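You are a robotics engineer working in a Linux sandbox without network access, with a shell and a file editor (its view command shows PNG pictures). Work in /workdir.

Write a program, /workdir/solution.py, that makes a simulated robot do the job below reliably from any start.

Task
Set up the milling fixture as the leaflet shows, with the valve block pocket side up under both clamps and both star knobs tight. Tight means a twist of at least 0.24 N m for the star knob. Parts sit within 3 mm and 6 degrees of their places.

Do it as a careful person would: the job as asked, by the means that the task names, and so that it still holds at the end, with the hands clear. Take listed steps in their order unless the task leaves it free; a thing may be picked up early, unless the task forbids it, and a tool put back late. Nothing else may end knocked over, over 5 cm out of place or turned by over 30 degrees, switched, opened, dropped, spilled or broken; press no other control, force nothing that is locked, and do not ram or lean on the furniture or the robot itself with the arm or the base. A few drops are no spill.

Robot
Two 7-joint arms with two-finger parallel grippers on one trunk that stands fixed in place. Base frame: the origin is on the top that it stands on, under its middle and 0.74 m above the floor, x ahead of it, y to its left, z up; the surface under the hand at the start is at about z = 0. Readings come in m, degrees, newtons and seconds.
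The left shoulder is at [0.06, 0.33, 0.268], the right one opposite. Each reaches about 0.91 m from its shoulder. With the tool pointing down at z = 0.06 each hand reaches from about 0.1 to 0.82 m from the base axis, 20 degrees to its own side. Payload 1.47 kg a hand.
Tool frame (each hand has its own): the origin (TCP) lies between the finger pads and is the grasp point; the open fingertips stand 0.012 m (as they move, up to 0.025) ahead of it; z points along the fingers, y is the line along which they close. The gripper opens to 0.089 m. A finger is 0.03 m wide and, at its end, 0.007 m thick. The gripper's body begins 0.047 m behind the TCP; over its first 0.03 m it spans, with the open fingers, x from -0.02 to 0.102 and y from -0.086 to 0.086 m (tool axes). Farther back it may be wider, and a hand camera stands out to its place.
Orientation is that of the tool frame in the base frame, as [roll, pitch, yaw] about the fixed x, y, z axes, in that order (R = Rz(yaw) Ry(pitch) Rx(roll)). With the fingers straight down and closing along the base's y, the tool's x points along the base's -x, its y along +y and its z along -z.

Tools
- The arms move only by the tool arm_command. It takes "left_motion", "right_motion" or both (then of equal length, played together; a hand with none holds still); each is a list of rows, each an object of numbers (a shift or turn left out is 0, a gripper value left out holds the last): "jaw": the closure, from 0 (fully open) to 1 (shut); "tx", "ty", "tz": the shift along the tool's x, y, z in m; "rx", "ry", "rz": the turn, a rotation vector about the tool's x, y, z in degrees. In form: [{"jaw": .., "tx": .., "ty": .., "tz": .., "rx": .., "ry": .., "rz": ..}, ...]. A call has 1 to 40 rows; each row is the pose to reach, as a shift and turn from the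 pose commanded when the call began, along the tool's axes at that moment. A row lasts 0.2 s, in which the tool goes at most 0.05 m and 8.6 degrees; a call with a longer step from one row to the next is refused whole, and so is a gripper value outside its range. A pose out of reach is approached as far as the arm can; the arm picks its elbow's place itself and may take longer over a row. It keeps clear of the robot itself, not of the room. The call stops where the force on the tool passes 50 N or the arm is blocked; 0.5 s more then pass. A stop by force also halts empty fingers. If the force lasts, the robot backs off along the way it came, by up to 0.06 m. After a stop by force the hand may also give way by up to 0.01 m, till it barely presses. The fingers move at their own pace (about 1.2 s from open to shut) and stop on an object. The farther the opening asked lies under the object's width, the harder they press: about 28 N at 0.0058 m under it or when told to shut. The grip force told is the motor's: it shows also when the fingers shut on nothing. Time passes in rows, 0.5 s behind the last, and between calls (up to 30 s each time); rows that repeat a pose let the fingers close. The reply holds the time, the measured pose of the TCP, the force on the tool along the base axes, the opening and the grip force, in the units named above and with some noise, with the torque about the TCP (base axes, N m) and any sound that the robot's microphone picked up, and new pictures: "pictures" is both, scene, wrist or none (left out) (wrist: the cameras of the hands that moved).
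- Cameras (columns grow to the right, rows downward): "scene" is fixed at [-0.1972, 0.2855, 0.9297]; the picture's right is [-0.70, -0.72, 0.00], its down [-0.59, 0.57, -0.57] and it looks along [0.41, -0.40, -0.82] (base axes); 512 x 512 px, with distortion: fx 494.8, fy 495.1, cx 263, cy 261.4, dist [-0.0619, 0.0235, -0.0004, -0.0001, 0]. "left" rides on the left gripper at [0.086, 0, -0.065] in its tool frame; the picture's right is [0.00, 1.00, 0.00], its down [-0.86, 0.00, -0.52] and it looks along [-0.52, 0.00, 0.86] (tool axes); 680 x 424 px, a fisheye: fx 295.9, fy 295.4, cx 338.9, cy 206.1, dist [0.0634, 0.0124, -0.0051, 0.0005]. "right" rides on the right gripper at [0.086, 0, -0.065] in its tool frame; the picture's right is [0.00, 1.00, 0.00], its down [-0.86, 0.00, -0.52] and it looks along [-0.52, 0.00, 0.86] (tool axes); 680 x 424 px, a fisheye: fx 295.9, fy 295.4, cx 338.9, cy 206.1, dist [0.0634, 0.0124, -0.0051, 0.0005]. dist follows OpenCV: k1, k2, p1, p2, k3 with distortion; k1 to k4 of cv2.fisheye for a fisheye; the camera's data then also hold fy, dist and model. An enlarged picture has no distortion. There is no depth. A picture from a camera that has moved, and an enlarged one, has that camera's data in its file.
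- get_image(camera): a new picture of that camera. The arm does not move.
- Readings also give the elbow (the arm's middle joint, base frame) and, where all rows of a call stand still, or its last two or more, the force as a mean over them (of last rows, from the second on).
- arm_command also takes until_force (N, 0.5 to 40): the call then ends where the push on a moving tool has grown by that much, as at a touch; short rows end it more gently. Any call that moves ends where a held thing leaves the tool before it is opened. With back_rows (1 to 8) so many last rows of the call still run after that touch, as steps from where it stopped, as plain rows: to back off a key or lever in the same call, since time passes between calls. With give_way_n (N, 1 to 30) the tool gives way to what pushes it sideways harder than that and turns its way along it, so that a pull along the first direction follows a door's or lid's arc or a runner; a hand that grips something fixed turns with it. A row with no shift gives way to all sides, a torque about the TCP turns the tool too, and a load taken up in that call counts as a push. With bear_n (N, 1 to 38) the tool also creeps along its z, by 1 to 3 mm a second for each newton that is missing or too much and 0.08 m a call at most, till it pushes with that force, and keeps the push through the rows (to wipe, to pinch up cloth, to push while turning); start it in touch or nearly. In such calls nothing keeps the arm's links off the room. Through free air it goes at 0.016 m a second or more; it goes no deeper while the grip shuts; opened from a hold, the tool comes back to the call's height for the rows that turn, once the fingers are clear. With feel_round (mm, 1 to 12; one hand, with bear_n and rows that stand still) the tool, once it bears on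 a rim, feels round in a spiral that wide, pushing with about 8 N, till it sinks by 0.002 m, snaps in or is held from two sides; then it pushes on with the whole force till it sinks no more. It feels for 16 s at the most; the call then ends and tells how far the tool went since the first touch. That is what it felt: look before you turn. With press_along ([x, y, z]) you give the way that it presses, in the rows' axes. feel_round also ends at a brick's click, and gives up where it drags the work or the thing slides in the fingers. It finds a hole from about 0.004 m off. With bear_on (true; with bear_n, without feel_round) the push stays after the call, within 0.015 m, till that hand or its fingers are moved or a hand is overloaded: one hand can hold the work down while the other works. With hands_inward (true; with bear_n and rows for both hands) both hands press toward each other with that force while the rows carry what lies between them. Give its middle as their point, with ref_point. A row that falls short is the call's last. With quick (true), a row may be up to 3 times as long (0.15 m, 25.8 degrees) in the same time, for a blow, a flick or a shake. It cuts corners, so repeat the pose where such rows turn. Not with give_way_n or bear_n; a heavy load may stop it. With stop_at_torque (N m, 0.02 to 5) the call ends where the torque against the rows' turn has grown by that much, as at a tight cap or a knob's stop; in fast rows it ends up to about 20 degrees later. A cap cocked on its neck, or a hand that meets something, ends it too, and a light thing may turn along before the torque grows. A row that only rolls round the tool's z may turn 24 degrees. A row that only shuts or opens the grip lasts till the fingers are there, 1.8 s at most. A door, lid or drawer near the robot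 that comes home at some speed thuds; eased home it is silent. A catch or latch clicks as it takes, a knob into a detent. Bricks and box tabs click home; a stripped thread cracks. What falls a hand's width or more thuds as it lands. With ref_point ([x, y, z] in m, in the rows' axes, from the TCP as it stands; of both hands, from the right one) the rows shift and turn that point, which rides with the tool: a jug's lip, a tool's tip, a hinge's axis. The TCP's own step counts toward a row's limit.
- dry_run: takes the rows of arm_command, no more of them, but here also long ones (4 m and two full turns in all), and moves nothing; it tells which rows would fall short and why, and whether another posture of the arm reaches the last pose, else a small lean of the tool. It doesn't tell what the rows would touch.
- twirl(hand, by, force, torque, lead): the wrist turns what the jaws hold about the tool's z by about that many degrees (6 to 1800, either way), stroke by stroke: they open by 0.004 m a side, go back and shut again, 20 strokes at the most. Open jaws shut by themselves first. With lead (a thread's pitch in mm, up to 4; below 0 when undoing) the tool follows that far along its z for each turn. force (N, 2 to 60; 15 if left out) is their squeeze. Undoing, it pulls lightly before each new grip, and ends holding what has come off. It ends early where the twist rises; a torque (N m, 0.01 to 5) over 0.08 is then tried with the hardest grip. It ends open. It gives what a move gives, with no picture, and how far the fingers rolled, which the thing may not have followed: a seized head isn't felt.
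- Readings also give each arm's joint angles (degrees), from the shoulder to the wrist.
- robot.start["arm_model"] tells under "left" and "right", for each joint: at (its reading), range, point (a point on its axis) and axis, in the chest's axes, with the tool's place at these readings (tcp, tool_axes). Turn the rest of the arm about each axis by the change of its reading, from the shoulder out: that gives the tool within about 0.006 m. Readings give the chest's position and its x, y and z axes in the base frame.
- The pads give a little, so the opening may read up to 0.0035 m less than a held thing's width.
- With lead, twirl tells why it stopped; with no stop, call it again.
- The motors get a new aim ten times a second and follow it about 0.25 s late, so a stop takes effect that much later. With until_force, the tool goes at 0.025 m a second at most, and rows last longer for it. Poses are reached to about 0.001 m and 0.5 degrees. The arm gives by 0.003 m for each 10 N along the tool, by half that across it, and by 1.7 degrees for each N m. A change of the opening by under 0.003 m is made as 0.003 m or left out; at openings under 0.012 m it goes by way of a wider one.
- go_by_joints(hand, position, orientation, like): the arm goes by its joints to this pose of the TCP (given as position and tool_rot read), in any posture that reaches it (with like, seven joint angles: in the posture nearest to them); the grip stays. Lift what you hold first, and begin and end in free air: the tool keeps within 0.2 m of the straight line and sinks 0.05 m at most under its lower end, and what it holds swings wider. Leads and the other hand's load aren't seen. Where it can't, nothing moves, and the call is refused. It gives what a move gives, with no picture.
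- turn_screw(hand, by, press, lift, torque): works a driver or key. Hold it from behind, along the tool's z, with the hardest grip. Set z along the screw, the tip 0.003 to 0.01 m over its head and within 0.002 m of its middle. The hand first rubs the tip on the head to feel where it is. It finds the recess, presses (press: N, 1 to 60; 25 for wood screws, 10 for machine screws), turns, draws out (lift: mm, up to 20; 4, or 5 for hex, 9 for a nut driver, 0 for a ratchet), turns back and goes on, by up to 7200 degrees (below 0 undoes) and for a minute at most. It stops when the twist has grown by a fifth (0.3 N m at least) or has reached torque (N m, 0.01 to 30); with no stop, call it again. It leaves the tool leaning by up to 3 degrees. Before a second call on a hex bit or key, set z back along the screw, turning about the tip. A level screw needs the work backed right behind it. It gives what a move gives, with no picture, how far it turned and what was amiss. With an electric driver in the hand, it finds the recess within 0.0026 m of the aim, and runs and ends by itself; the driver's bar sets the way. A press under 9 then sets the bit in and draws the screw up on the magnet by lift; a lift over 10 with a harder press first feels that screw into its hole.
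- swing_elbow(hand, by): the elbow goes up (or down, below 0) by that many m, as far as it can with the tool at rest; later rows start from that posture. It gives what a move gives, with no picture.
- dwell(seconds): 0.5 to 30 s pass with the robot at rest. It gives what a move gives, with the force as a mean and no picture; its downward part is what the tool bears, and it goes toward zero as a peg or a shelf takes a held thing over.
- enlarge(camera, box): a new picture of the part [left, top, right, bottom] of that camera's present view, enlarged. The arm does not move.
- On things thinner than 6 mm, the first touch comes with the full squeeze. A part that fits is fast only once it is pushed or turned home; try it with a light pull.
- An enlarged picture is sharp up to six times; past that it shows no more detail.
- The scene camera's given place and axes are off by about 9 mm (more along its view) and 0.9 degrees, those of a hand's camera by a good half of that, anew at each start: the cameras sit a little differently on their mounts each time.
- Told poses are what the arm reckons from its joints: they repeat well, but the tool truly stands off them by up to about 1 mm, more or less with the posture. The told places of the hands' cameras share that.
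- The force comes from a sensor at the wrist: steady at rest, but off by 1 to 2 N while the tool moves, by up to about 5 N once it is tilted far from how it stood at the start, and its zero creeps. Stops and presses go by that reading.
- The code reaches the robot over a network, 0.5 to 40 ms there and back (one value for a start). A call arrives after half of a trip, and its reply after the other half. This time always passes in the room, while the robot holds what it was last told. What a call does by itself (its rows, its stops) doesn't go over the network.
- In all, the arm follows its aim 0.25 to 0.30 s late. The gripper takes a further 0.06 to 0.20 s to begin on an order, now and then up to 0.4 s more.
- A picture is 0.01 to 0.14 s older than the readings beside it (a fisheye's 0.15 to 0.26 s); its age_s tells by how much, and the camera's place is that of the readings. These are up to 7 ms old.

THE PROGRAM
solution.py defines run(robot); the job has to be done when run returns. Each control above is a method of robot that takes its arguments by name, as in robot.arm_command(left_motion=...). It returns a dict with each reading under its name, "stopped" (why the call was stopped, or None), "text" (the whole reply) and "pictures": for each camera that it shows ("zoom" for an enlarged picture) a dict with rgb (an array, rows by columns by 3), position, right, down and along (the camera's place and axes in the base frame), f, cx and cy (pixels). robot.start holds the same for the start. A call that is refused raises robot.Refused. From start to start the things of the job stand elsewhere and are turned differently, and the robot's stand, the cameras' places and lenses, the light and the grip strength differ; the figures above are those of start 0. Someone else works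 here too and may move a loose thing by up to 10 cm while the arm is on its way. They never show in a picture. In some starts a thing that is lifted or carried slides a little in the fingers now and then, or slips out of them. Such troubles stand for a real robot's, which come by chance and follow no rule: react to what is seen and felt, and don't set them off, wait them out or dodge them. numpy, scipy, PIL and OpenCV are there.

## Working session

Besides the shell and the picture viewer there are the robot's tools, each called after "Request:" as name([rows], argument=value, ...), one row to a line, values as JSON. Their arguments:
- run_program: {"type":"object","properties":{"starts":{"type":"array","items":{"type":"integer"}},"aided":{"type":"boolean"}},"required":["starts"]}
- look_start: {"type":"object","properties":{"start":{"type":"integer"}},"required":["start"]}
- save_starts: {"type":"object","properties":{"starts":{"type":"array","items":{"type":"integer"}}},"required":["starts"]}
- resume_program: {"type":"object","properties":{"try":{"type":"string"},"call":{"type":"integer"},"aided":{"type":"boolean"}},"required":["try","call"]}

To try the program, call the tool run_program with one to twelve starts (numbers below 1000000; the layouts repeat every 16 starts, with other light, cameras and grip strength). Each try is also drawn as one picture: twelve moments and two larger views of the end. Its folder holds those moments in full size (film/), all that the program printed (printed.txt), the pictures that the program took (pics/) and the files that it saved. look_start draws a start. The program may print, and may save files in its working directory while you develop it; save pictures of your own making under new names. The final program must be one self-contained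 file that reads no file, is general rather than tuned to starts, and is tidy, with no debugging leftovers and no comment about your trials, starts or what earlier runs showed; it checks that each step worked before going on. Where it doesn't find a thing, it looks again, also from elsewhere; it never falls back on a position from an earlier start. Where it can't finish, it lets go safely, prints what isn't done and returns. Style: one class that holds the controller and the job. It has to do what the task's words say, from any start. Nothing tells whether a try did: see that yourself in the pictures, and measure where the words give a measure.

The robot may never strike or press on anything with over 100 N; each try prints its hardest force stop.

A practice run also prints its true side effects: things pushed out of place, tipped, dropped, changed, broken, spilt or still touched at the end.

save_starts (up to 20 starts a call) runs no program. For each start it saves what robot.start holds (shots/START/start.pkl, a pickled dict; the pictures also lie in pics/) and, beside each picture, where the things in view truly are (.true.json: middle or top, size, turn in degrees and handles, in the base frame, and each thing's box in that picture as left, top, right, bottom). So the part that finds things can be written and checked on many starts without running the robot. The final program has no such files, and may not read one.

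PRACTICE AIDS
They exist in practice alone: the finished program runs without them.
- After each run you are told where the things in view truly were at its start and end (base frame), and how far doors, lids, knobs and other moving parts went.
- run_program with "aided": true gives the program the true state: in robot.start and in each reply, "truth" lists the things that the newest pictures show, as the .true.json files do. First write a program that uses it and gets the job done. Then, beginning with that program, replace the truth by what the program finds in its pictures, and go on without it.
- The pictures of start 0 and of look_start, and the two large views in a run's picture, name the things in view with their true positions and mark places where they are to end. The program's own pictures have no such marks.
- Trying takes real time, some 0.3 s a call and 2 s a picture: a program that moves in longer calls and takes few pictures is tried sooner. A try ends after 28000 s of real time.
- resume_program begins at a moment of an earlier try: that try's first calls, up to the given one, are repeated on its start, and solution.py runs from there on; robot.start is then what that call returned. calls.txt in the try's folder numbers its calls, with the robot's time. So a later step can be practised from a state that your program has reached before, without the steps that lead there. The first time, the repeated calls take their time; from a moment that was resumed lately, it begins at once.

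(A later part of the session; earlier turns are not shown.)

```bash
cd /workdir && cat src/20_motion.py src/30_camera.py
```

```text
    # ------------------------------------------------------------------------------------ arm model

    def chain(self, hand, angles):
        """Tool poses, joint points and joint axes for a batch of joint angles."""
        model = self.arms[hand]
        frames = np.tile(self.chest, (len(angles), 1, 1))
        points, axes = [], []
        for k, (point, axis) in enumerate(zip(np.array(model["point"]), unit(np.array(model["axis"])))):
            points.append(frames[:, :3, :3] @ point + frames[:, :3, 3])
            axes.append(frames[:, :3, :3] @ axis)
            step = np.tile(np.eye(4), (len(angles), 1, 1))
            step[:, :3, :3] = Rotation.from_rotvec(np.radians(angles[:, k] - model["at"][k])[:, None] * axis).as_matrix()
            step[:, :3, 3] = point - step[:, :3, :3] @ point
            frames = frames @ step
        tool = pose(model["tcp"])
        tool[:3, :3] = np.array(model["tool_axes"]).T
        return frames @ tool, np.stack(points, 1), np.stack(axes, 1)

    def joint_signs(self, hand):
        """Which way the first and the last joint turn a downward tool about the vertical."""
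        axes = self.chain(hand, np.array([[0.0, 0, 0, 100, 0, 80, 0]]))[2][0]
        return np.sign(axes[0, 2]), np.sign(axes[6, 2])

    def postures(self, hand, tools):
        """Elbow-up joint angles for tool poses, and how awkward each is (infinite if out of reach)."""
        tools = np.asarray(tools)
        first, last = self.joint_signs(hand)
        azimuth = heading((tools[:, :3, 3] - 0.2 * tools[:, :3, 2] - self.bases[hand]).T)
        yaw = np.degrees(np.arctan2(tools[:, 0, 1], -tools[:, 1, 1]))
        angles = np.tile([0.0, -10, 0, 115, 0, 75, 0], (len(tools), 1))
        angles[:, 0], angles[:, 6] = first * azimuth, last * wrap(yaw - azimuth)
        free = [0, 1, 3, 4, 5, 6]
        for _ in range(25):
            frames, points, axes = self.chain(hand, angles)
            turn = Rotation.from_matrix(tools[:, :3, :3] @ frames[:, :3, :3].transpose(0, 2, 1)).as_rotvec()
            error = np.c_[tools[:, :3, 3] - frames[:, :3, 3], 0.2 * turn]
            slope = np.concatenate([np.cross(axes, frames[:, None, :3, 3] - points), 0.2 * axes], 2)[:, free]
            step = np.linalg.solve(slope @ slope.transpose(0, 2, 1) + 2e-4 * np.eye(6), slope @ error[..., None])[..., 0]
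            angles[:, free] += np.degrees(step / np.maximum(1, np.abs(step).max(1, keepdims=True) / 0.35))
        angles[:, 6] = wrap(angles[:, 6])
        outside = np.maximum(EASY_JOINTS[0] - angles, angles - EASY_JOINTS[1]).clip(0)
        share = outside / np.where(angles < EASY_JOINTS[0], EASY_JOINTS[0] - SAFE_JOINTS[0], SAFE_JOINTS[1] - EASY_JOINTS[1])
        cost = 3 * (share ** 2).sum(1) + (np.abs(angles[:, [4, 6]]) / 180).sum(1) * 0.3
        cost[(share.max(1) > 1) | (norm(error) > 2 * MM)] = np.inf
        return angles, cost

    # ------------------------------------------------------------------------------------ clearance

    def things(self):
        """Everything known to stand about, without what a hand holds."""
        held = self.held.part if self.held else None
        return [thing for thing in self.guards + [self.plate, self.holder, self.leaflet] + self.parts
                if thing is not None and thing is not held]

    def hand_points(self, gap):
        """Points on the fingers, and on the rest of the hand, in the tool frame."""
        key = round(gap, 3)
        if key not in self.hand_clouds:
            boxes = finger_boxes(key)
            self.hand_clouds[key] = (np.concatenate([box_points(b, 6) for b in boxes[:4]]),
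                                     np.concatenate([box_points(b, 12) for b in boxes[4:]]
                                                    + [box_points(b, 20) for b in HAND_BOXES]))
        return self.hand_clouds[key]

    def room(self, hand, points, ignore=(), table=True):
        """For each set of points (n x m x 3), the least distance to the table, the wall and the things."""
        points = np.asarray(points)
        result = self.wall - points[..., 0].max(1)
        if table:
            result = np.minimum(result, points[..., 2].min(1))
        low, high = points.min(1), points.max(1)
        for thing in self.things() + [self.parked_arms[HANDS[hand == "left"]]]:
            if any(thing is other for other in ignore):
                continue
            hull = apply(thing.pose, thing.shape.hull)
            apart = norm(np.maximum(hull.min(0) - high, low - hull.max(0)).clip(0))
            near = apart < np.minimum(result, 0.06)
            if near.any():
                gaps = distance(thing.shape.solids, apply(inverse(thing.pose), points[near])).min(1)
                result[near] = np.minimum(result[near], gaps)
        return result

    def clearance(self, hand, tools, gap, ignore=(), table=True):
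        """The room round the fingers and round the rest of the hand at each tool pose."""
        return [self.room(hand, placed(tools, cloud), ignore, table or k == 1) for k, cloud in enumerate(self.hand_points(gap))]

    def swept(self, hand, tools):
        """Points on a hand as it is now, and on what it holds, at each tool pose."""
        load = [apply(self.held.in_hand, self.held.part.shape.skin)] if self.held and self.held.hand == hand else []
        return placed(tools, np.concatenate([*self.hand_points(self.gap(hand)), *load]))

    def leeway(self, hand, tools):
        return self.room(hand, self.swept(hand, tools))

    # --------------------------------------------------------------------------------------- motion

    def tool(self, hand):
        frame = pose(self.state[hand + "_position"])
        frame[:3, :3] = Rotation.from_euler("xyz", self.state[hand + "_tool_rot"], degrees=True).as_matrix()
        return frame

    def gap(self, hand):
        return self.state[hand + "_finger_gap"]

    def command(self, hand, rows, **options):
        """One arm command; tells why it stopped early, if it did."""
        self.state = self.robot.arm_command(**{hand + "_motion": rows}, **options)
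        self.wary |= "passed its limit" in (self.state["stopped"] or "")
        if self.state["stopped"] and "as much as was asked" not in self.state["stopped"]: log('    STOP', self.state["clock"], self.state["stopped"], self.tool(hand))  #dbg
        return self.state["stopped"]

    def set_gap(self, hand, gap):
        self.command(hand, [{"jaw": float(np.clip(1 - gap / FULL_GAP, 0, 1))}])

    @staticmethod
    def rows(start, tools):
        steps = [untwist(inverse(start) @ tool) for tool in tools]
        return [dict(zip(("tx", "ty", "tz", "rx", "ry", "rz"), map(float, np.r_[s[:3], np.degrees(s[3:])]))) for s in steps]

    @staticmethod
    def spaced(tools, stride, turn=7.5):
        """Poses along a path, no farther apart than a stride or a turn."""
        tools = list(tools)
        steps = [untwist(inverse(a) @ b) for a, b in zip(tools, tools[1:])]
        marks = np.cumsum([0] + [max(norm(s[:3]) / stride, np.degrees(norm(s[3:])) / turn) + 1e-6 for s in steps])
        places = np.interp(np.linspace(0, marks[-1], int(np.ceil(marks[-1])) + 1)[1:], marks, np.arange(len(marks)))
        index = np.minimum(places.astype(int), len(steps) - 1)
        return [tools[k] @ twist(steps[k] * (place - k)) for k, place in zip(index, places)]

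    def follow(self, hand, tools, stride=0.04, **options):
        """Moves along a path of tool poses, by feel after a knock; tells why it stopped early, if it did."""
        if self.wary:
            options.setdefault("until_force", 15)
        path = self.spaced([self.tool(hand)] + list(tools), stride)
        while path:
            start = self.tool(hand)
            path = self.spaced([start] + path, 1.15 * stride, 8.3) if len(path) > 1 else self.spaced([start] + path, stride)
            turns = [np.degrees(norm(untwist(inverse(start) @ tool)[3:])) for tool in path[:38]]
            count = next((k for k, turn in enumerate(turns) if turn > 170), len(turns))
            stopped = self.command(hand, self.rows(start, path[:count]), **options)
            self.check_hold(hand)
            if stopped:
                return stopped
            if count < len(path) and not self.arrived(hand, path[count - 1], 0.02, 5):
                return "out of reach"
            path = path[count:]
        return None

    def arrived(self, hand, tool, shift=2 * MM, turn=1.0):
        error = untwist(inverse(self.tool(hand)) @ tool)
        return norm(error[:3]) < shift and np.degrees(norm(error[3:])) < turn

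    def move(self, hand, tool, stride=0.04, exact=False):
        """A straight move through free air; true if the tool got there."""
        stopped = self.follow(hand, [tool], stride)
        if not stopped and not self.arrived(hand, tool, 0.4 * MM if exact else 2 * MM):
            stopped = self.follow(hand, [tool], stride)
        return not stopped and self.arrived(hand, tool)

    def route(self, hand, goal, tucked):
        """The lowest clear way to a goal: out to a first pose, by the joints to a second, and in.

        A tucked way runs high up and near to the arm's base.
        """
        start, angles = self.tool(hand), np.array(self.state[hand + "_joint angles"])

        def drawn_back(tool, height, inward):
            rise = max(0, height - tool[2, 3])
            apart = (tool[:3, 3] - self.bases[HANDS[hand == "left"]]) * (1, 1, 0)
            tool = shifted(tool, unit(apart) * np.clip(0.24 - norm(apart), 0, (0.4 if inward is None else 1.0) * rise))
            if inward is None:
                return backed(tool, rise / max(-tool[2, 2], 0.6))
            radial = (tool[:3, 3] - self.bases[hand]) * (1, 1, 0)
            return shifted(tool, UP * rise - unit(radial) * np.clip(norm(radial) - 0.35, 0, inward))

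        heights = min(start[2, 3], goal[2, 3]) + np.array([0, 0.015, 0.03, 0.05, 0.08, 0.12, 0.17, 0.23, 0.3])
        ends = [(drawn_back(start, height, first), drawn_back(goal, height, second))
                for height in ((0.26, 0.32, 0.2) if tucked else heights)
                for first, second in ((0, 0), (None, 0), (0, None), (0.07, 0.07), (0.16, 0.16), (0.5, 0.5))[5 * tucked:]]
        targets, costs = self.postures(hand, [tool for pair in ends for tool in pair] + [start])
        wanted = min(TRAVEL_ROOM, self.leeway(hand, [start, goal]).min() - 2 * MM)
        best = (min(wanted, 3 * MM) - 1e-4, None)
        for k, (first, second) in enumerate(ends):
            target = targets[2 * k + 1]
            if np.isinf(costs[2 * k + 1]) or (np.isinf(costs[2 * k]) and not np.allclose(first, start)):
                continue
            begin = angles + wrap(targets[2 * k] - targets[-1])
            share = np.linspace(0, 1, 3 + int(np.abs(target - begin).max() / 4))[:, None]
            joints = begin + share * (target - begin)
            way = self.chain(hand, joints)[0]
            way[:, :3, 3] += (1 - share) * (first[:3, 3] - way[0, :3, 3]) + share * (second[:3, 3] - way[-1, :3, 3])
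            way[-1] = second
            wide = np.abs(target - begin)[[0, 2]].max() > 22
            merit = min(wanted, self.leeway(hand, self.spaced([start, *way, goal], 0.02, 10)).min())
            if norm(second[:3, 3] - first[:3, 3]) > 0.05:
                low = SWING_HEIGHT if wide and not self.held else CARRY_HEIGHT
                merit -= 5e-4 * max(0, low - self.swept(hand, way)[..., 2].min())
            if merit > best[0]:
                best = (merit, Record(first=first, way=way, joints=joints, wide=wide))
            if merit >= wanted:
                break
        return best[1]

    def legs(self, route):
        """Stops on a route's way, between which it bows out and sags so little that the joints may turn evenly."""
        places, begin = route.way[:, :3, 3], 0
        for end in range(2, len(places)):
            stretch = places[begin:end + 1]
            bow = norm(np.cross(stretch - stretch[0], unit(stretch[-1] - stretch[0]))).max()
            if bow > (0.035 if self.held else 0.07) or stretch[[0, -1], 2].min() - stretch[:, 2].min() > 0.015:
                begin = end - 1
                yield begin
        yield len(places) - 1

    def by_joints(self, hand, tool, angles):
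        turn = Rotation.from_matrix(tool[:3, :3]).as_euler("xyz", degrees=True)
        try:
            self.state = self.robot.go_by_joints(hand=hand, position=tool[:3, 3].tolist(), orientation=turn.tolist(),
                                                 like=angles.tolist())
        except self.robot.Refused as e:  #dbg
            log('    REFUSED', e, hand, self.tool(hand), tool, self.state[hand + '_joint angles'], angles.round())  #dbg
            return False  #dbg
        except self.robot.Refused:
            return False
        if self.state["stopped"]: log('    STOP J', self.state["clock"], self.state["stopped"], self.tool(hand))  #dbg
        self.check_hold(hand)
        return self.arrived(hand, tool, 0.01, 3)

    def get_free(self, hand):
        """Takes a hemmed-in hand to a freer pose nearby: higher, more upright or nearer home; true if it moved."""
        start, home = self.tool(hand), self.bases[hand] + (0.35, 0, 0)
        yaw, lean = yaw_and_lean(start)
        homeward = unit((home - start[:3, 3]) * (1, 1, 0))
        tools = np.array([start] + [tool_pose(start[:3, 3] + UP * rise + way, yaw + turn, lean * share)
                                    for way in (0, 0.06 * homeward, 0.15 * homeward, (0.12, 0, 0))
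                                    for rise in (0.01, 0.06, 0.12) for turn in (0, -35, 35) for share in (0, 0.5, 1)])
        rooms = self.leeway(hand, tools)
        merits = (rooms.clip(max=0.05) / 0.03 - 2 * tools[:, 2, 2] - 0.3 * self.postures(hand, tools)[1].clip(max=9)
                  - 10 * np.abs(tools[:, 2, 3] - 0.26).clip(0.06) - 4 * norm(tools[:, :2, 3] - home[:2]).clip(0.2))
        for k in np.argsort(-merits)[:(merits > merits[0] + 0.4).sum()]:
            if self.leeway(hand, self.spaced([start, tools[k]], 0.01, 4)).min() > min(rooms[0], 6 * MM) - MM:
                log('    FREE', hand, start, tools[k])  #dbg
                self.move(hand, tools[k], 0.02)
                return not self.arrived(hand, start, 0.01, 3)
        return False

    def swing(self, hand, goal):
        """Takes a hand to a pose in free air; true if it got there."""
        stride, setbacks = 0.025 if self.held else 0.04, 0
        for _ in range(7):
            route = self.route(hand, goal, setbacks > 0) or self.route(hand, goal, setbacks == 0)
            if route is None:
                log('    NO ROUTE', hand, self.tool(hand), goal)  #dbg
                if self.get_free(hand):
                    continue
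                return False
            if not route.wide:
                self.follow(hand, [route.first, *route.way[1:], goal], stride)
            elif not self.arrived(hand, route.first, 0.008, 3):
                if self.move(hand, route.first, stride):
                    continue
                log('    NOT OUT', hand, self.tool(hand), route.first)  #dbg
            elif not all(self.by_joints(hand, route.way[leg], route.joints[leg]) for leg in self.legs(route)):
                self.get_free(hand)
            if self.arrived(hand, route.way[-1], 0.01, 3) and not self.arrived(hand, goal):
                self.follow(hand, [goal], stride)
            if self.arrived(hand, goal, 3 * MM, 2):
                self.wary = False
                return True
            setbacks += 1
            log('    NOT THERE', hand, self.tool(hand), goal, self.state[hand + "_joint angles"], self.state["text"].split("chest axes")[-1][60:300])  #dbg
            if setbacks > 1 and (setbacks > 2 or self.arrived(hand, goal, 0.03, 10)):
                break
        return False

    def travel(self, hand, goal):
        """Like swing, with the other arm parked first."""
        if not self.park(HANDS[hand == "left"]):
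            return False
        self.parked.discard(hand)
        return self.swing(hand, goal)

    def park(self, hand):
        """Swings an arm out to its own side; true if it is there."""
        azimuth = PARK_AZIMUTH * np.sign(self.bases[hand][1])
        place = self.bases[hand] + apply(pose(yaw=azimuth), (0.38, 0, 0.34))
        for limit in (110, 110, 0):
            if hand in self.parked:
                break
            wrist = np.clip(self.joint_signs(hand)[1] * self.state[hand + "_joint angles"][6], -limit, limit)
            if self.swing(hand, tool_pose(place, azimuth + wrist)):
                self.parked.add(hand)
            else:
                self.get_free(hand)
        return hand in self.parked

    # -------------------------------------------------------------------------------------- cameras

    @staticmethod
    def told_camera(picture):
        frame = pose(picture["position"])
        frame[:3, :3] = Rotation.from_matrix(np.array([picture["right"], picture["down"], picture["along"]]).T).as_matrix()
        return frame

    def camera(self, view):
        return view.told @ self.mount_errors[view.hand]

    @staticmethod
    def pixels(lens, points):
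        """Projects points given in the camera's frame."""
        if lens.get("model") == "fisheye":
            aside = norm(points[..., :2]) + 1e-12
            angle = np.arctan2(aside, points[..., 2])
            scale = angle * np.polyval(np.r_[lens["dist"][::-1], 1], angle ** 2) / aside
        else:
            scale = 1 / np.maximum(points[..., 2], 1e-3)
        return points[..., :2] * scale[..., None] * (lens["f"], lens.get("fy", lens["f"])) + (lens["cx"], lens["cy"])

    def project(self, view, points):
        return self.pixels(view.lens, apply(inverse(self.camera(view)), points))

    def on_level(self, view, pixels, height):
        """Where the rays through pixels of an enlarged picture meet a level plane."""
        camera, lens = self.camera(view), view.lens
        flat = (np.asarray(pixels, float) - (lens["cx"], lens["cy"])) / lens["f"]
        rays = np.concatenate([flat, np.ones(flat.shape[:-1] + (1,))], -1) @ camera[:3, :3].T
        return camera[:3, 3] + rays * ((height - camera[2, 3]) / np.minimum(rays[..., 2:], -0.05))

    def photograph(self, hand, points=None):
        """A picture from a hand: enlarged round the given points, else the camera's whole view."""
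        self.state = self.robot.dwell(seconds=0.5)
        if points is None:
            lens = self.robot.get_image(camera=hand)["pictures"][hand]
        else:
            camera = self.tool(hand) @ self.mounts[hand] @ self.mount_errors[hand]
            seen = self.pixels(self.lenses[hand], apply(inverse(camera), points))
            size = np.array(self.lenses[hand]["rgb"].shape[1::-1])
            half = np.clip(np.ptp(seen, axis=0).max() / 2, 55, 170)
            centre = np.clip((seen.min(0) + seen.max(0)) / 2, half, size - half)
            window = [int(v) for v in np.r_[centre - half, centre + half]]
            lens = self.robot.enlarge(camera=hand, box=window)["pictures"]["zoom"]
        return Record(hand=hand, lens=lens, told=self.told_camera(lens), tool=self.tool(hand), gap=self.gap(hand),
                      held=self.held and Record(**vars(self.held)), cache={},
                      joints={side: np.array(self.state[side + "_joint angles"]) for side in HANDS})

    def viewpoints(self, target, span, slant=0, hands=HANDS, lowest=0.0):
        """Reachable tool poses that look at a target from a distance, best first; `slant` is from the vertical."""
        found = []
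        for hand in hands:
            tools, costs = [], []
            for lean in (31, 20, 10, 0, -10, -20):
                for yaw in range(0, 360, 15):
                    camera = tool_pose((0, 0, 0), yaw, lean) @ self.mounts[hand]
                    sight = camera[:3, :3] @ unit(np.array([0, -0.1, 1]))
                    tools.append(tool_pose(target - span * sight - camera[:3, 3], yaw, lean))
                    costs.append(abs(np.degrees(np.arccos(-sight[2])) - slant) / 15)
            tools = np.array(tools)
            costs = costs + self.postures(hand, tools)[1] + 0.5 * (hand in self.parked)
            costs += 0.4 * np.abs(wrap(np.array([yaw_and_lean(t)[0] for t in tools]) - yaw_and_lean(self.tool(hand))[0])) / 180
            good = np.flatnonzero(np.isfinite(costs) & (tools[:, 2, 3] >= lowest))
            if len(good):
                room = np.minimum(*self.clearance(hand, tools[good], FULL_GAP))
                eyes = (tools[good] @ self.mounts[hand])[:, None, :3, 3]
                sights = target + UP * 0.006 + unit(eyes - target) * np.geomspace(0.006, 0.8 * span, 14)[:, None]
                costs[good] += 2 * (self.room(hand, sights, self.parts, table=False) < 0)
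                found += [Record(hand=hand, tool=tools[k], cost=costs[k]) for k in good[room > TRAVEL_ROOM]]
        return sorted(found, key=lambda viewpoint: viewpoint.cost)
```

```bash
cd /workdir && cat src/35_edges.py src/40_furniture.py
```

```text
    # ---------------------------------------------------------------------------------- edge fitting

    @staticmethod
    def colours(view):
        """The picture as log brightness and two log colour ratios."""
        if "colours" not in view.cache:
            red, green, blue = cv2.split(np.log(view.lens["rgb"].astype(np.float32) + 16))
            view.cache["colours"] = cv2.merge([(red + green + blue) / 3, red - blue, 2 * green - red - blue])
        return view.cache["colours"]

    def edge_map(self, view, level):
        """Edge strength, and edge direction as a doubled-angle vector, at a pyramid level."""
        if level not in view.cache:
            image = self.colours(view) * np.float32([1, 0.7, 0.4])
            for _ in range(level):
                image = cv2.pyrDown(image)
            image = cv2.GaussianBlur(image, (0, 0), 1.1 if level == 0 else 0.7)
            gx, gy = (cv2.Sobel(image, cv2.CV_32F, k, 1 - k, scale=1 / 8) for k in (1, 0))
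            xx, xy, yy = (gx * gx).sum(2), (gx * gy).sum(2), (gy * gy).sum(2)
            floor = max(2.5 * np.sqrt(np.percentile((xx + yy)[::3, ::3], 40)), 0.008 * 1.4 ** level)
            soft = cv2.morphologyEx(xx + yy, cv2.MORPH_OPEN, cv2.getStructuringElement(cv2.MORPH_ELLIPSE, (9, 9)))
            floor = floor ** 2 + 3 * np.minimum(soft, 4 * floor ** 2)
            view.cache[level] = Record(strength=np.sqrt((xx + yy) / floor),
                                       direction=cv2.merge([xx - yy, 2 * xy]) / (xx + yy + floor)[..., None],
                                       tensor=cv2.merge([xx, xy, yy]) / floor[..., None])
        return view.cache[level]

    @staticmethod
    def sample(image, pixels):
        """Bilinear values of an image at pixels (n x m x 2); zero outside it."""
        pixels = np.clip(pixels, -9, 9999).astype(np.float32)
        return np.concatenate([cv2.remap(image, pixels[k:k + 30000], None, cv2.INTER_LINEAR)
                               for k in range(0, len(pixels), 30000)])

    def paint(self, view, mask, frame, clouds, value=1):
        """Fills the outlines of convex point clouds, given in a frame, into a mask of the picture."""
        to_camera = inverse(self.camera(view)) @ frame
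        for cloud in clouds:
            points = apply(to_camera, cloud)
            points = points[points[:, 2] > 0.004]
            if len(points) > 2:
                outline = cv2.convexHull(np.clip(self.pixels(view.lens, points), -2e4, 2e4).astype(np.int32))
                cv2.fillConvexPoly(mask, outline, value)
        return mask

    def blank(self, view):
        return np.zeros(view.lens["rgb"].shape[:2], np.uint8)

    def unobstructed(self, view):
        """Where the picture shows the room rather than the hand or what it holds."""
        if "open" not in view.cache:
            mask = self.paint(view, self.blank(view), view.tool, [box_points(b, 10) for b in finger_boxes(view.gap) + [HAND_BOXES[0]]])
            if view.held:
                self.paint(view, mask, view.tool @ view.held.in_hand, view.held.part.shape.corners)
            for hand, angles in view.joints.items():
                joints = self.chain(hand, angles[None])[1][0]
                self.paint(view, mask, np.eye(4), [(joints[pair, None] + LINK_BALL).reshape(-1, 3)
                                                   for pair in ([1, 2], [2, 3], [3, 4])])
            rows, columns = np.indices(mask.shape)
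            rim = norm(self.pixels(view.lens, np.array([np.tan(LENS_FIELD), 0, 1])) - (view.lens["cx"], view.lens["cy"]))
            mask[np.hypot(columns - view.lens["cx"], rows - view.lens["cy"]) > rim] = 1
            spread = view.lens["f"] * (0.02 if view.hand in self.calibrated else 0.07)
            view.cache["open"] = (cv2.distanceTransform(1 - mask, cv2.DIST_L2, 3) > spread).astype(np.float32)
        return view.cache["open"]

    def outline(self, view, thing, frame, others=(), limit=400):
        """The edge points of a thing that a view should show, in the thing's frame, with their weights."""
        model = thing.shape
        eye = apply(inverse(frame), self.camera(view)[:3, 3])
        sight = unit(eye - model.points)
        one, other = (model.one * sight).sum(1), (model.other * sight).sum(1)
        rim = (one > 0) != (other > 0)
        chosen = np.flatnonzero(rim | (model.sharp & (one > 0.1) & (other > 0.1)))
        weights = (model.length * np.where(rim, 1, 0.5) * norm(np.cross(model.tangents, sight)))[chosen]
        if len(chosen) > limit:
            marks = np.cumsum(weights)
            chosen = chosen[np.searchsorted(marks, (np.arange(limit) + 0.5) * marks[-1] / limit)]
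            weights = np.full(limit, marks[-1] / limit)
        rays = model.points[chosen, None] + sight[chosen, None] * RAY_STEPS[:, None]
        seen = distance(model.solids, rays).min(1) > -0.8 * MM
        chosen, weights, rays = chosen[seen], weights[seen], rays[seen]
        across = unit(np.cross(model.tangents[chosen], unit(eye - model.middle)))
        weights = weights / (0.4 + 2 * (across @ across.T) ** 16 @ weights / (weights.sum() + 1e-9))
        seen = np.ones(len(chosen), bool)
        for blocker in others:
            if blocker is not thing and norm(middle(blocker) - frame[:3, 3]) < blocker.shape.reach + 2 * model.reach + 0.05:
                seen &= distance(blocker.shape.solids, apply(inverse(blocker.pose) @ frame, rays)).min(1) > -0.5 * MM
        return Record(points=model.points[chosen[seen]], tangents=model.tangents[chosen[seen]], weights=weights[seen],
                      whole=weights.sum())

    def drawn(self, view, outline, frames):
        """Pixels of an outline at several poses, with the edge normals there."""
        frames = inverse(self.camera(view)) @ np.asarray(frames)
        turn = frames[:, :3, :3].transpose(0, 2, 1)
        points = outline.points @ turn + frames[:, None, :3, 3]
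        pixels = self.pixels(view.lens, points)
        along = unit(self.pixels(view.lens, points + 0.3 * MM * outline.tangents @ turn) - pixels)
        return pixels, along[..., ::-1] * (1, -1)

    def agreement(self, view, pixels, normals, level):
        """How well the picture's edges lie along model edges, point by point, from -1 to 1."""
        found = self.sample(self.edge_map(view, level).direction, pixels / 2 ** level)
        x, y = normals[..., 0], normals[..., 1]
        return found[..., 0] * (x * x - y * y) + found[..., 1] * 2 * x * y

    def openness(self, view, thing, pixels):
        if view.held and thing is view.held.part:
            return self.sample(np.ones_like(self.unobstructed(view)), pixels)
        return self.sample(self.unobstructed(view), pixels)

    def scale(self, view, point):
        """Pixels per metre at a point."""
        return view.lens["f"] / norm(self.camera(view)[:3, 3] - point)

    def match(self, view, thing, frame, others=()):
        """The mean edge agreement of a thing at a pose, the share of it in view, and its length in view (mm)."""
        outline = self.outline(view, thing, frame, others)
        if len(outline.points) < 5:
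            return Record(score=0.0, share=0.0, length=0.0)
        pixels, normals = self.drawn(view, outline, [frame])
        weights = outline.weights * self.openness(view, thing, pixels)[0]
        level = int(self.scale(view, frame[:3, 3]) > 5000)
        shifts = np.array([-1, 0, 1])[:, None, None] * 2 ** level
        score = self.agreement(view, pixels + shifts * normals, normals, level).max(0)
        return Record(score=score @ weights / (weights.sum() + 1e-9), share=weights.sum() / outline.whole,
                      length=weights.sum())

    def covers(self, view, thing, frame, pixel, shifts=np.zeros((1, 3))):
        """For each of some level shifts, whether a thing at a pose then lies on the ray through a pixel."""
        heights = apply(frame, thing.shape.hull)[:, 2]
        ray = np.linspace(*(self.on_level(view, pixel, height) for height in (heights.min(), heights.max())), 12)
        return distance(thing.shape.solids, apply(inverse(frame), ray - shifts[:, None])).min(1) < 2.5 * MM

    def sweep(self, view, thing, frames, axes, span, others=(), step=None, pixel=None):
        """Slides each pose along two axes (base frame) over a span; gives the best place and score of each.

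        With a pixel, only those places count at which the thing covers it.
        """
        scale = self.scale(view, frames[0][:3, 3])
        step = step or max(span / 14, 1.2 / scale)
        level = int(np.clip(np.log2(step * scale / 1.1), 0, 4))
        ticks = np.arange(-int(span / step), int(span / step) + 1) * step
        grid = np.stack(np.meshgrid(ticks, ticks), -1).reshape(-1, 2)
        found = []
        for frame in frames:
            outline = self.outline(view, thing, frame, others, 110)
            if len(outline.points) < 5:
                continue
            pixels, normals = self.drawn(view, outline, [frame] + [shifted(frame, axis * MM) for axis in axes])
            spots = pixels[0] + np.tensordot(grid / MM, pixels[1:] - pixels[0], 1)
            weights = outline.weights * self.openness(view, thing, spots)
            scores = (self.agreement(view, spots, normals[0], level) * weights).sum(1)
            scores /= np.maximum(weights.sum(1), max(0.7 * outline.weights.sum(), 0.4 * outline.whole))
            best = np.argsort(-scores)
            if pixel:
                best = best[:120][self.covers(view, thing, frame, pixel, grid[best[:120]] @ np.asarray(axes))]
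            found += [(scores[k], shifted(frame, grid[k] @ np.asarray(axes))) for k in best[:1]]
        return sorted(found, key=lambda entry: -entry[0])

    def edge_hits(self, view, thing, frame, others, reach):
        """For the visible edge points of a thing, the nearest clear edge of the picture within `reach` pixels."""
        outline = self.outline(view, thing, frame, others, 1500 if thing.kind == "plate" else 400)
        if len(outline.points) == 0:
            return Record(points=np.zeros((0, 3)), normals=np.zeros((0, 2)), pixels=np.zeros((0, 2)), weights=np.zeros(0))
        pixels, normals = (values[0] for values in self.drawn(view, outline, [frame]))
        level = int(np.clip(np.log2(reach / 3), 0, 3))
        ticks = np.linspace(-reach, reach, 25)
        tensor = self.sample(self.edge_map(view, level).tensor, (pixels[:, None] + ticks[:, None] * normals[:, None]) / 2 ** level)
        x, y = normals[:, :1], normals[:, 1:]
        across = np.sqrt(np.maximum(tensor[..., 0] * x * x + 2 * tensor[..., 1] * x * y + tensor[..., 2] * y * y, 0))
        clean = across ** 2 / (tensor[..., 0] + tensor[..., 2] + 1)
        peak = (across[:, 1:-1] >= across[:, :-2]) & (across[:, 1:-1] > across[:, 2:])
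        merit = peak * (clean ** 2 * across ** 0.3 * np.exp(-(ticks / reach) ** 2))[:, 1:-1]
        row, best = np.arange(len(pixels)), merit.argmax(1) + 1
        before, at, after = (across[row, best + k] for k in (-1, 0, 1))
        offset = ticks[best] + (ticks[1] - ticks[0]) * np.clip(0.5 * (before - after) / (before - 2 * at + after - 1e-9), -1, 1)
        weights = outline.weights / outline.weights.mean() * peak[row, best - 1] * clean[row, best] ** 2
        return Record(points=outline.points, normals=normals, pixels=pixels + offset[:, None] * normals,
                      weights=weights * self.openness(view, thing, pixels[None])[0])

    def settle(self, views, thing, poses, spread, others=(), reach=2 * MM):
        """Fits parameters, held near zero by their spreads, so that a thing's edges meet those of the pictures.

        `poses(values)` gives the thing's pose as each of the views should show it.
        """
        spread = np.array(spread, float)
        values = np.zeros(len(spread))
        for stage in (1, 0.6, 0.35, 0.2, 0.0, 0.0):
            frames = poses(values)
            reaches = [max(stage * reach * self.scale(view, frame[:3, 3]), 2.0) for view, frame in zip(views, frames)]
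            hits = [self.edge_hits(view, thing, frame, others, r) for view, frame, r in zip(views, frames, reaches)]
            weights = np.concatenate([hit.weights for hit in hits])

            def misses(trial):
                return np.concatenate([((self.project(view, apply(frame, hit.points)) - hit.pixels) * hit.normals).sum(1) / (0.3 * r)
                                       for view, frame, hit, r in zip(views, poses(trial), hits, reaches)])

            miss = misses(values)
            slope = np.stack([(misses(values + 0.01 * step) - miss) / 0.01 for step in np.diag(spread)], 1)
            change = np.zeros(len(spread))
            for _ in range(6):
                trust = EDGE_TRUST * weights / (1 + (miss + slope @ change) ** 2) ** 2
                change = -np.linalg.solve(slope.T * trust @ slope + np.eye(len(spread)), slope.T * trust @ miss + values / spread)
            values = values + change * spread
        return values

    def refine(self, views, thing, frame, spread, others=(), reach=2 * MM):
        """The pose that fits best; the spreads are for shifts along and turns about the base axes."""
        spread = np.maximum(np.array(spread, float), 1e-4) * np.r_[[MM] * 3, [np.radians(1)] * 3]
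        pivot = pose(apply(frame, thing.shape.middle))

        def moved(values):
            return pivot @ twist(values) @ inverse(pivot) @ frame

        return moved(self.settle(views, thing, lambda values: [moved(values)] * len(views), spread, others, reach))

    # ---------------------------------------------------------------------- plate, holder and leaflet

    def plan_view(self, view, height, step=1.5 * MM):
        """The bench as seen on a level plane: its colours, where they are valid, and the pixels' places."""
        x, y = np.meshgrid(np.arange(0.0, 0.62, step), np.arange(-0.85, 0.85, step))
        places = np.stack([x, y, np.full_like(x, height)], -1)
        pixels = self.project(view, places)
        return self.sample(self.colours(view), pixels), self.sample(self.unobstructed(view), pixels) > 0.99, places

    def spot_plate(self, view):
        """The plate's pose from the pattern of its dark holes and screws, or None."""
        colours, valid, places = self.plan_view(view, PLATE_TOP * MM)
        light = cv2.GaussianBlur(colours[..., 0], (0, 0), 1.5)
        dark = cv2.morphologyEx(light, cv2.MORPH_BLACKHAT, np.ones((13, 13), np.uint8))
        dark = cv2.GaussianBlur(dark, (0, 0), 1.5) * cv2.erode(valid.astype(np.uint8), np.ones((9, 9), np.uint8))
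        peaks = (dark == cv2.dilate(dark, np.ones((11, 11), np.uint8))) & (dark > 0.2) & (places[..., 0] < 0.45)
        spots = (places[peaks][:, :2] @ (1, 1j))[np.argsort(-dark[peaks])[:120]]
        pattern = PLATE_MARKS[:, :2] @ (1, 1j)
        best = (6.5, None)
        for a, b in zip(*np.nonzero(np.triu(np.abs(pattern[:, None] - pattern)) > 0.11)):
            ratio = (spots - spots[:, None]) / (pattern[b] - pattern[a])
            first, second = np.nonzero(np.abs(np.abs(ratio) - 1) < 0.05)
            if len(first):
                laid = spots[first, None] + ratio[first, second, None] * (pattern - pattern[a])
                scores = (1 - (np.abs(laid[..., None] - spots).min(2) / 0.006) ** 2).clip(0).sum(1)
                if scores.max() > best[0]:
                    k = scores.argmax()
                    origin = spots[first[k]] - ratio[first[k], second[k]] * pattern[a]
                    best = (scores[k], pose((origin.real, origin.imag, 0), np.degrees(np.angle(ratio[first[k], second[k]]))))
        return best[1]

    def dark_disc(self, view, place, radius):
        """The pixel at the middle of a level dark disc near a place, or None if it isn't seen whole."""
        step = 0.2 * MM
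        ticks = np.arange(-75, 76) * step
        pixels = self.project(view, place + np.stack([*np.meshgrid(ticks, ticks), np.zeros((151, 151))], -1))
        valid = self.sample(self.unobstructed(view), pixels) > 0.99
        if not valid[50:100, 50:100].all():
            return None
        light = np.exp(cv2.GaussianBlur(self.sample(self.colours(view), pixels)[..., 0], (0, 0), 1.0))
        dark = (light < (np.percentile(light[50:100, 50:100], 10) + np.median(light[valid])) / 2) | ~valid
        labels = cv2.connectedComponents(dark.astype(np.uint8))[1]
        label = np.bincount(labels[50:100, 50:100].ravel(), minlength=2)[1:].argmax() + 1
        rims = cv2.findContours((labels == label).astype(np.uint8), cv2.RETR_EXTERNAL, cv2.CHAIN_APPROX_NONE)[0]
        if not rims or len(rims[0]) < 40:
            return None
        centre = cv2.fitEllipse(rims[0])[0]
        radii = norm(rims[0][:, 0] - centre) * step
        if abs(radii.mean() - radius) > 0.9 * MM or radii.std() > 0.3 * MM:
            return None
        return self.project(view, place + np.r_[(np.array(centre) - 75) * step, 0])

    def spot_holder(self, view):
        """The holder's pose from its blue top, or None unless all of it is in view."""
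        colours, valid, places = self.plan_view(view, HOLDER_TOP * MM)
        blue = (colours[..., 1] < np.median(colours[valid][:, 1]) - 0.65) & valid
        count, labels, stats, _ = cv2.connectedComponentsWithStats(blue.astype(np.uint8))
        if count < 2:
            return None
        top = places[labels == 1 + stats[1:, cv2.CC_STAT_AREA].argmax()]
        (x, y), sides, yaw = cv2.minAreaRect(top[:, :2].astype(np.float32) * 1000)
        if norm(np.sort(sides) - (170, 210)) > 22:
            return None
        holder = self.thing("holder", None)
        starts = [pose((x * MM, y * MM, 0), yaw + 90 * (sides[1] > sides[0]) + half) for half in (0, 180)]
        frames = [self.refine([view], holder, self.sweep(view, holder, [start], np.eye(3)[:2], 0.014)[0][1],
                              (8, 8, 4, 0, 0, 3), reach=5 * MM) for start in starts]
        return max(frames, key=lambda frame: self.match(view, holder, frame).score)

    def spot_leaflet(self, views):
        """The pose of the leaflet's sheet, which leans back behind the plate, and how well it matches."""
        leaflet = self.thing("leaflet", None)
        behind = self.plate.pose[:3, 3] * (1, 1, 0)
        frames = np.array([pose(behind + (x, y, 0), yaw, -LEAFLET_SLOPE) for x in np.arange(0.10, 0.33, 0.008)
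                           for y in np.arange(-0.24, 0.24, 0.008) for yaw in np.arange(-16, 17, 2.0)])
        scores = np.zeros(len(frames))
        for view in views:
            outline = self.outline(view, leaflet, frames[len(frames) // 2], limit=60)
            pixels, normals = self.drawn(view, outline, frames)
            scores += (self.agreement(view, pixels, normals, 1) * self.openness(view, leaflet, pixels)).mean(1)
        found = []
        for k in np.argsort(-scores)[:6]:
            frame = self.refine(views, leaflet, frames[k], (10, 10, 3, 0, 1, 3), reach=0.008)
            matches = [self.match(view, leaflet, frame) for view in views]
            found.append((sum(m.score * m.share for m in matches) / max(sum(m.share for m in matches), 0.8), frame))
        return max(found, key=lambda entry: entry[0])

    def calibrate(self, hand, views):
        """Finds how a hand's camera truly sits, and with it the plate, from views of the plate's holes."""
        seen = []
        for view in views:
            frame = self.spot_plate(view)
            if frame is not None:
                discs = [(mark[:3], self.dark_disc(view, apply(frame, mark[:3]), mark[3])) for mark in PLATE_MARKS]
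                discs = [disc for disc in discs if disc[1] is not None]
                if len(discs) >= 5:
                    seen.append((view, *map(np.array, zip(*discs))))
        if len(seen) < 3:
            return False
        flat = pose(self.plate.pose[:3, 3] * (1, 1, 0), heading(self.plate.pose[:3, 0]))
        spread = np.r_[[6 * MM] * 3, [0.012] * 3, 0.02, 0.02, 0.5 * MM, 0.002, 0.002, 0.05,
                       np.tile([0.3 * MM] * 3 + [0.0006] * 3, len(seen))]

        def misses(values):
            errors = values[12:].reshape(-1, 6)
            return np.concatenate([(self.pixels(view.lens, apply(inverse(view.told @ twist(error) @ twist(values[:6]))
                                                                 @ flat @ twist(values[6:12]), marks)) - pixels).ravel() / 0.4
                                   for (view, marks, pixels), error in zip(seen, errors)] + [values / spread])

        fit = least_squares(misses, np.zeros(len(spread)), x_scale=spread)
        fit = least_squares(misses, fit.x, x_scale=spread, loss="soft_l1", f_scale=2)
        if np.median(np.abs(fit.fun)) > 1.5:
            return False
        self.mount_errors[hand] = twist(fit.x[:6])
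        self.plates[hand] = self.plate.pose = flat @ twist(fit.x[6:12])
        self.calibrated.add(hand)
        return True
```

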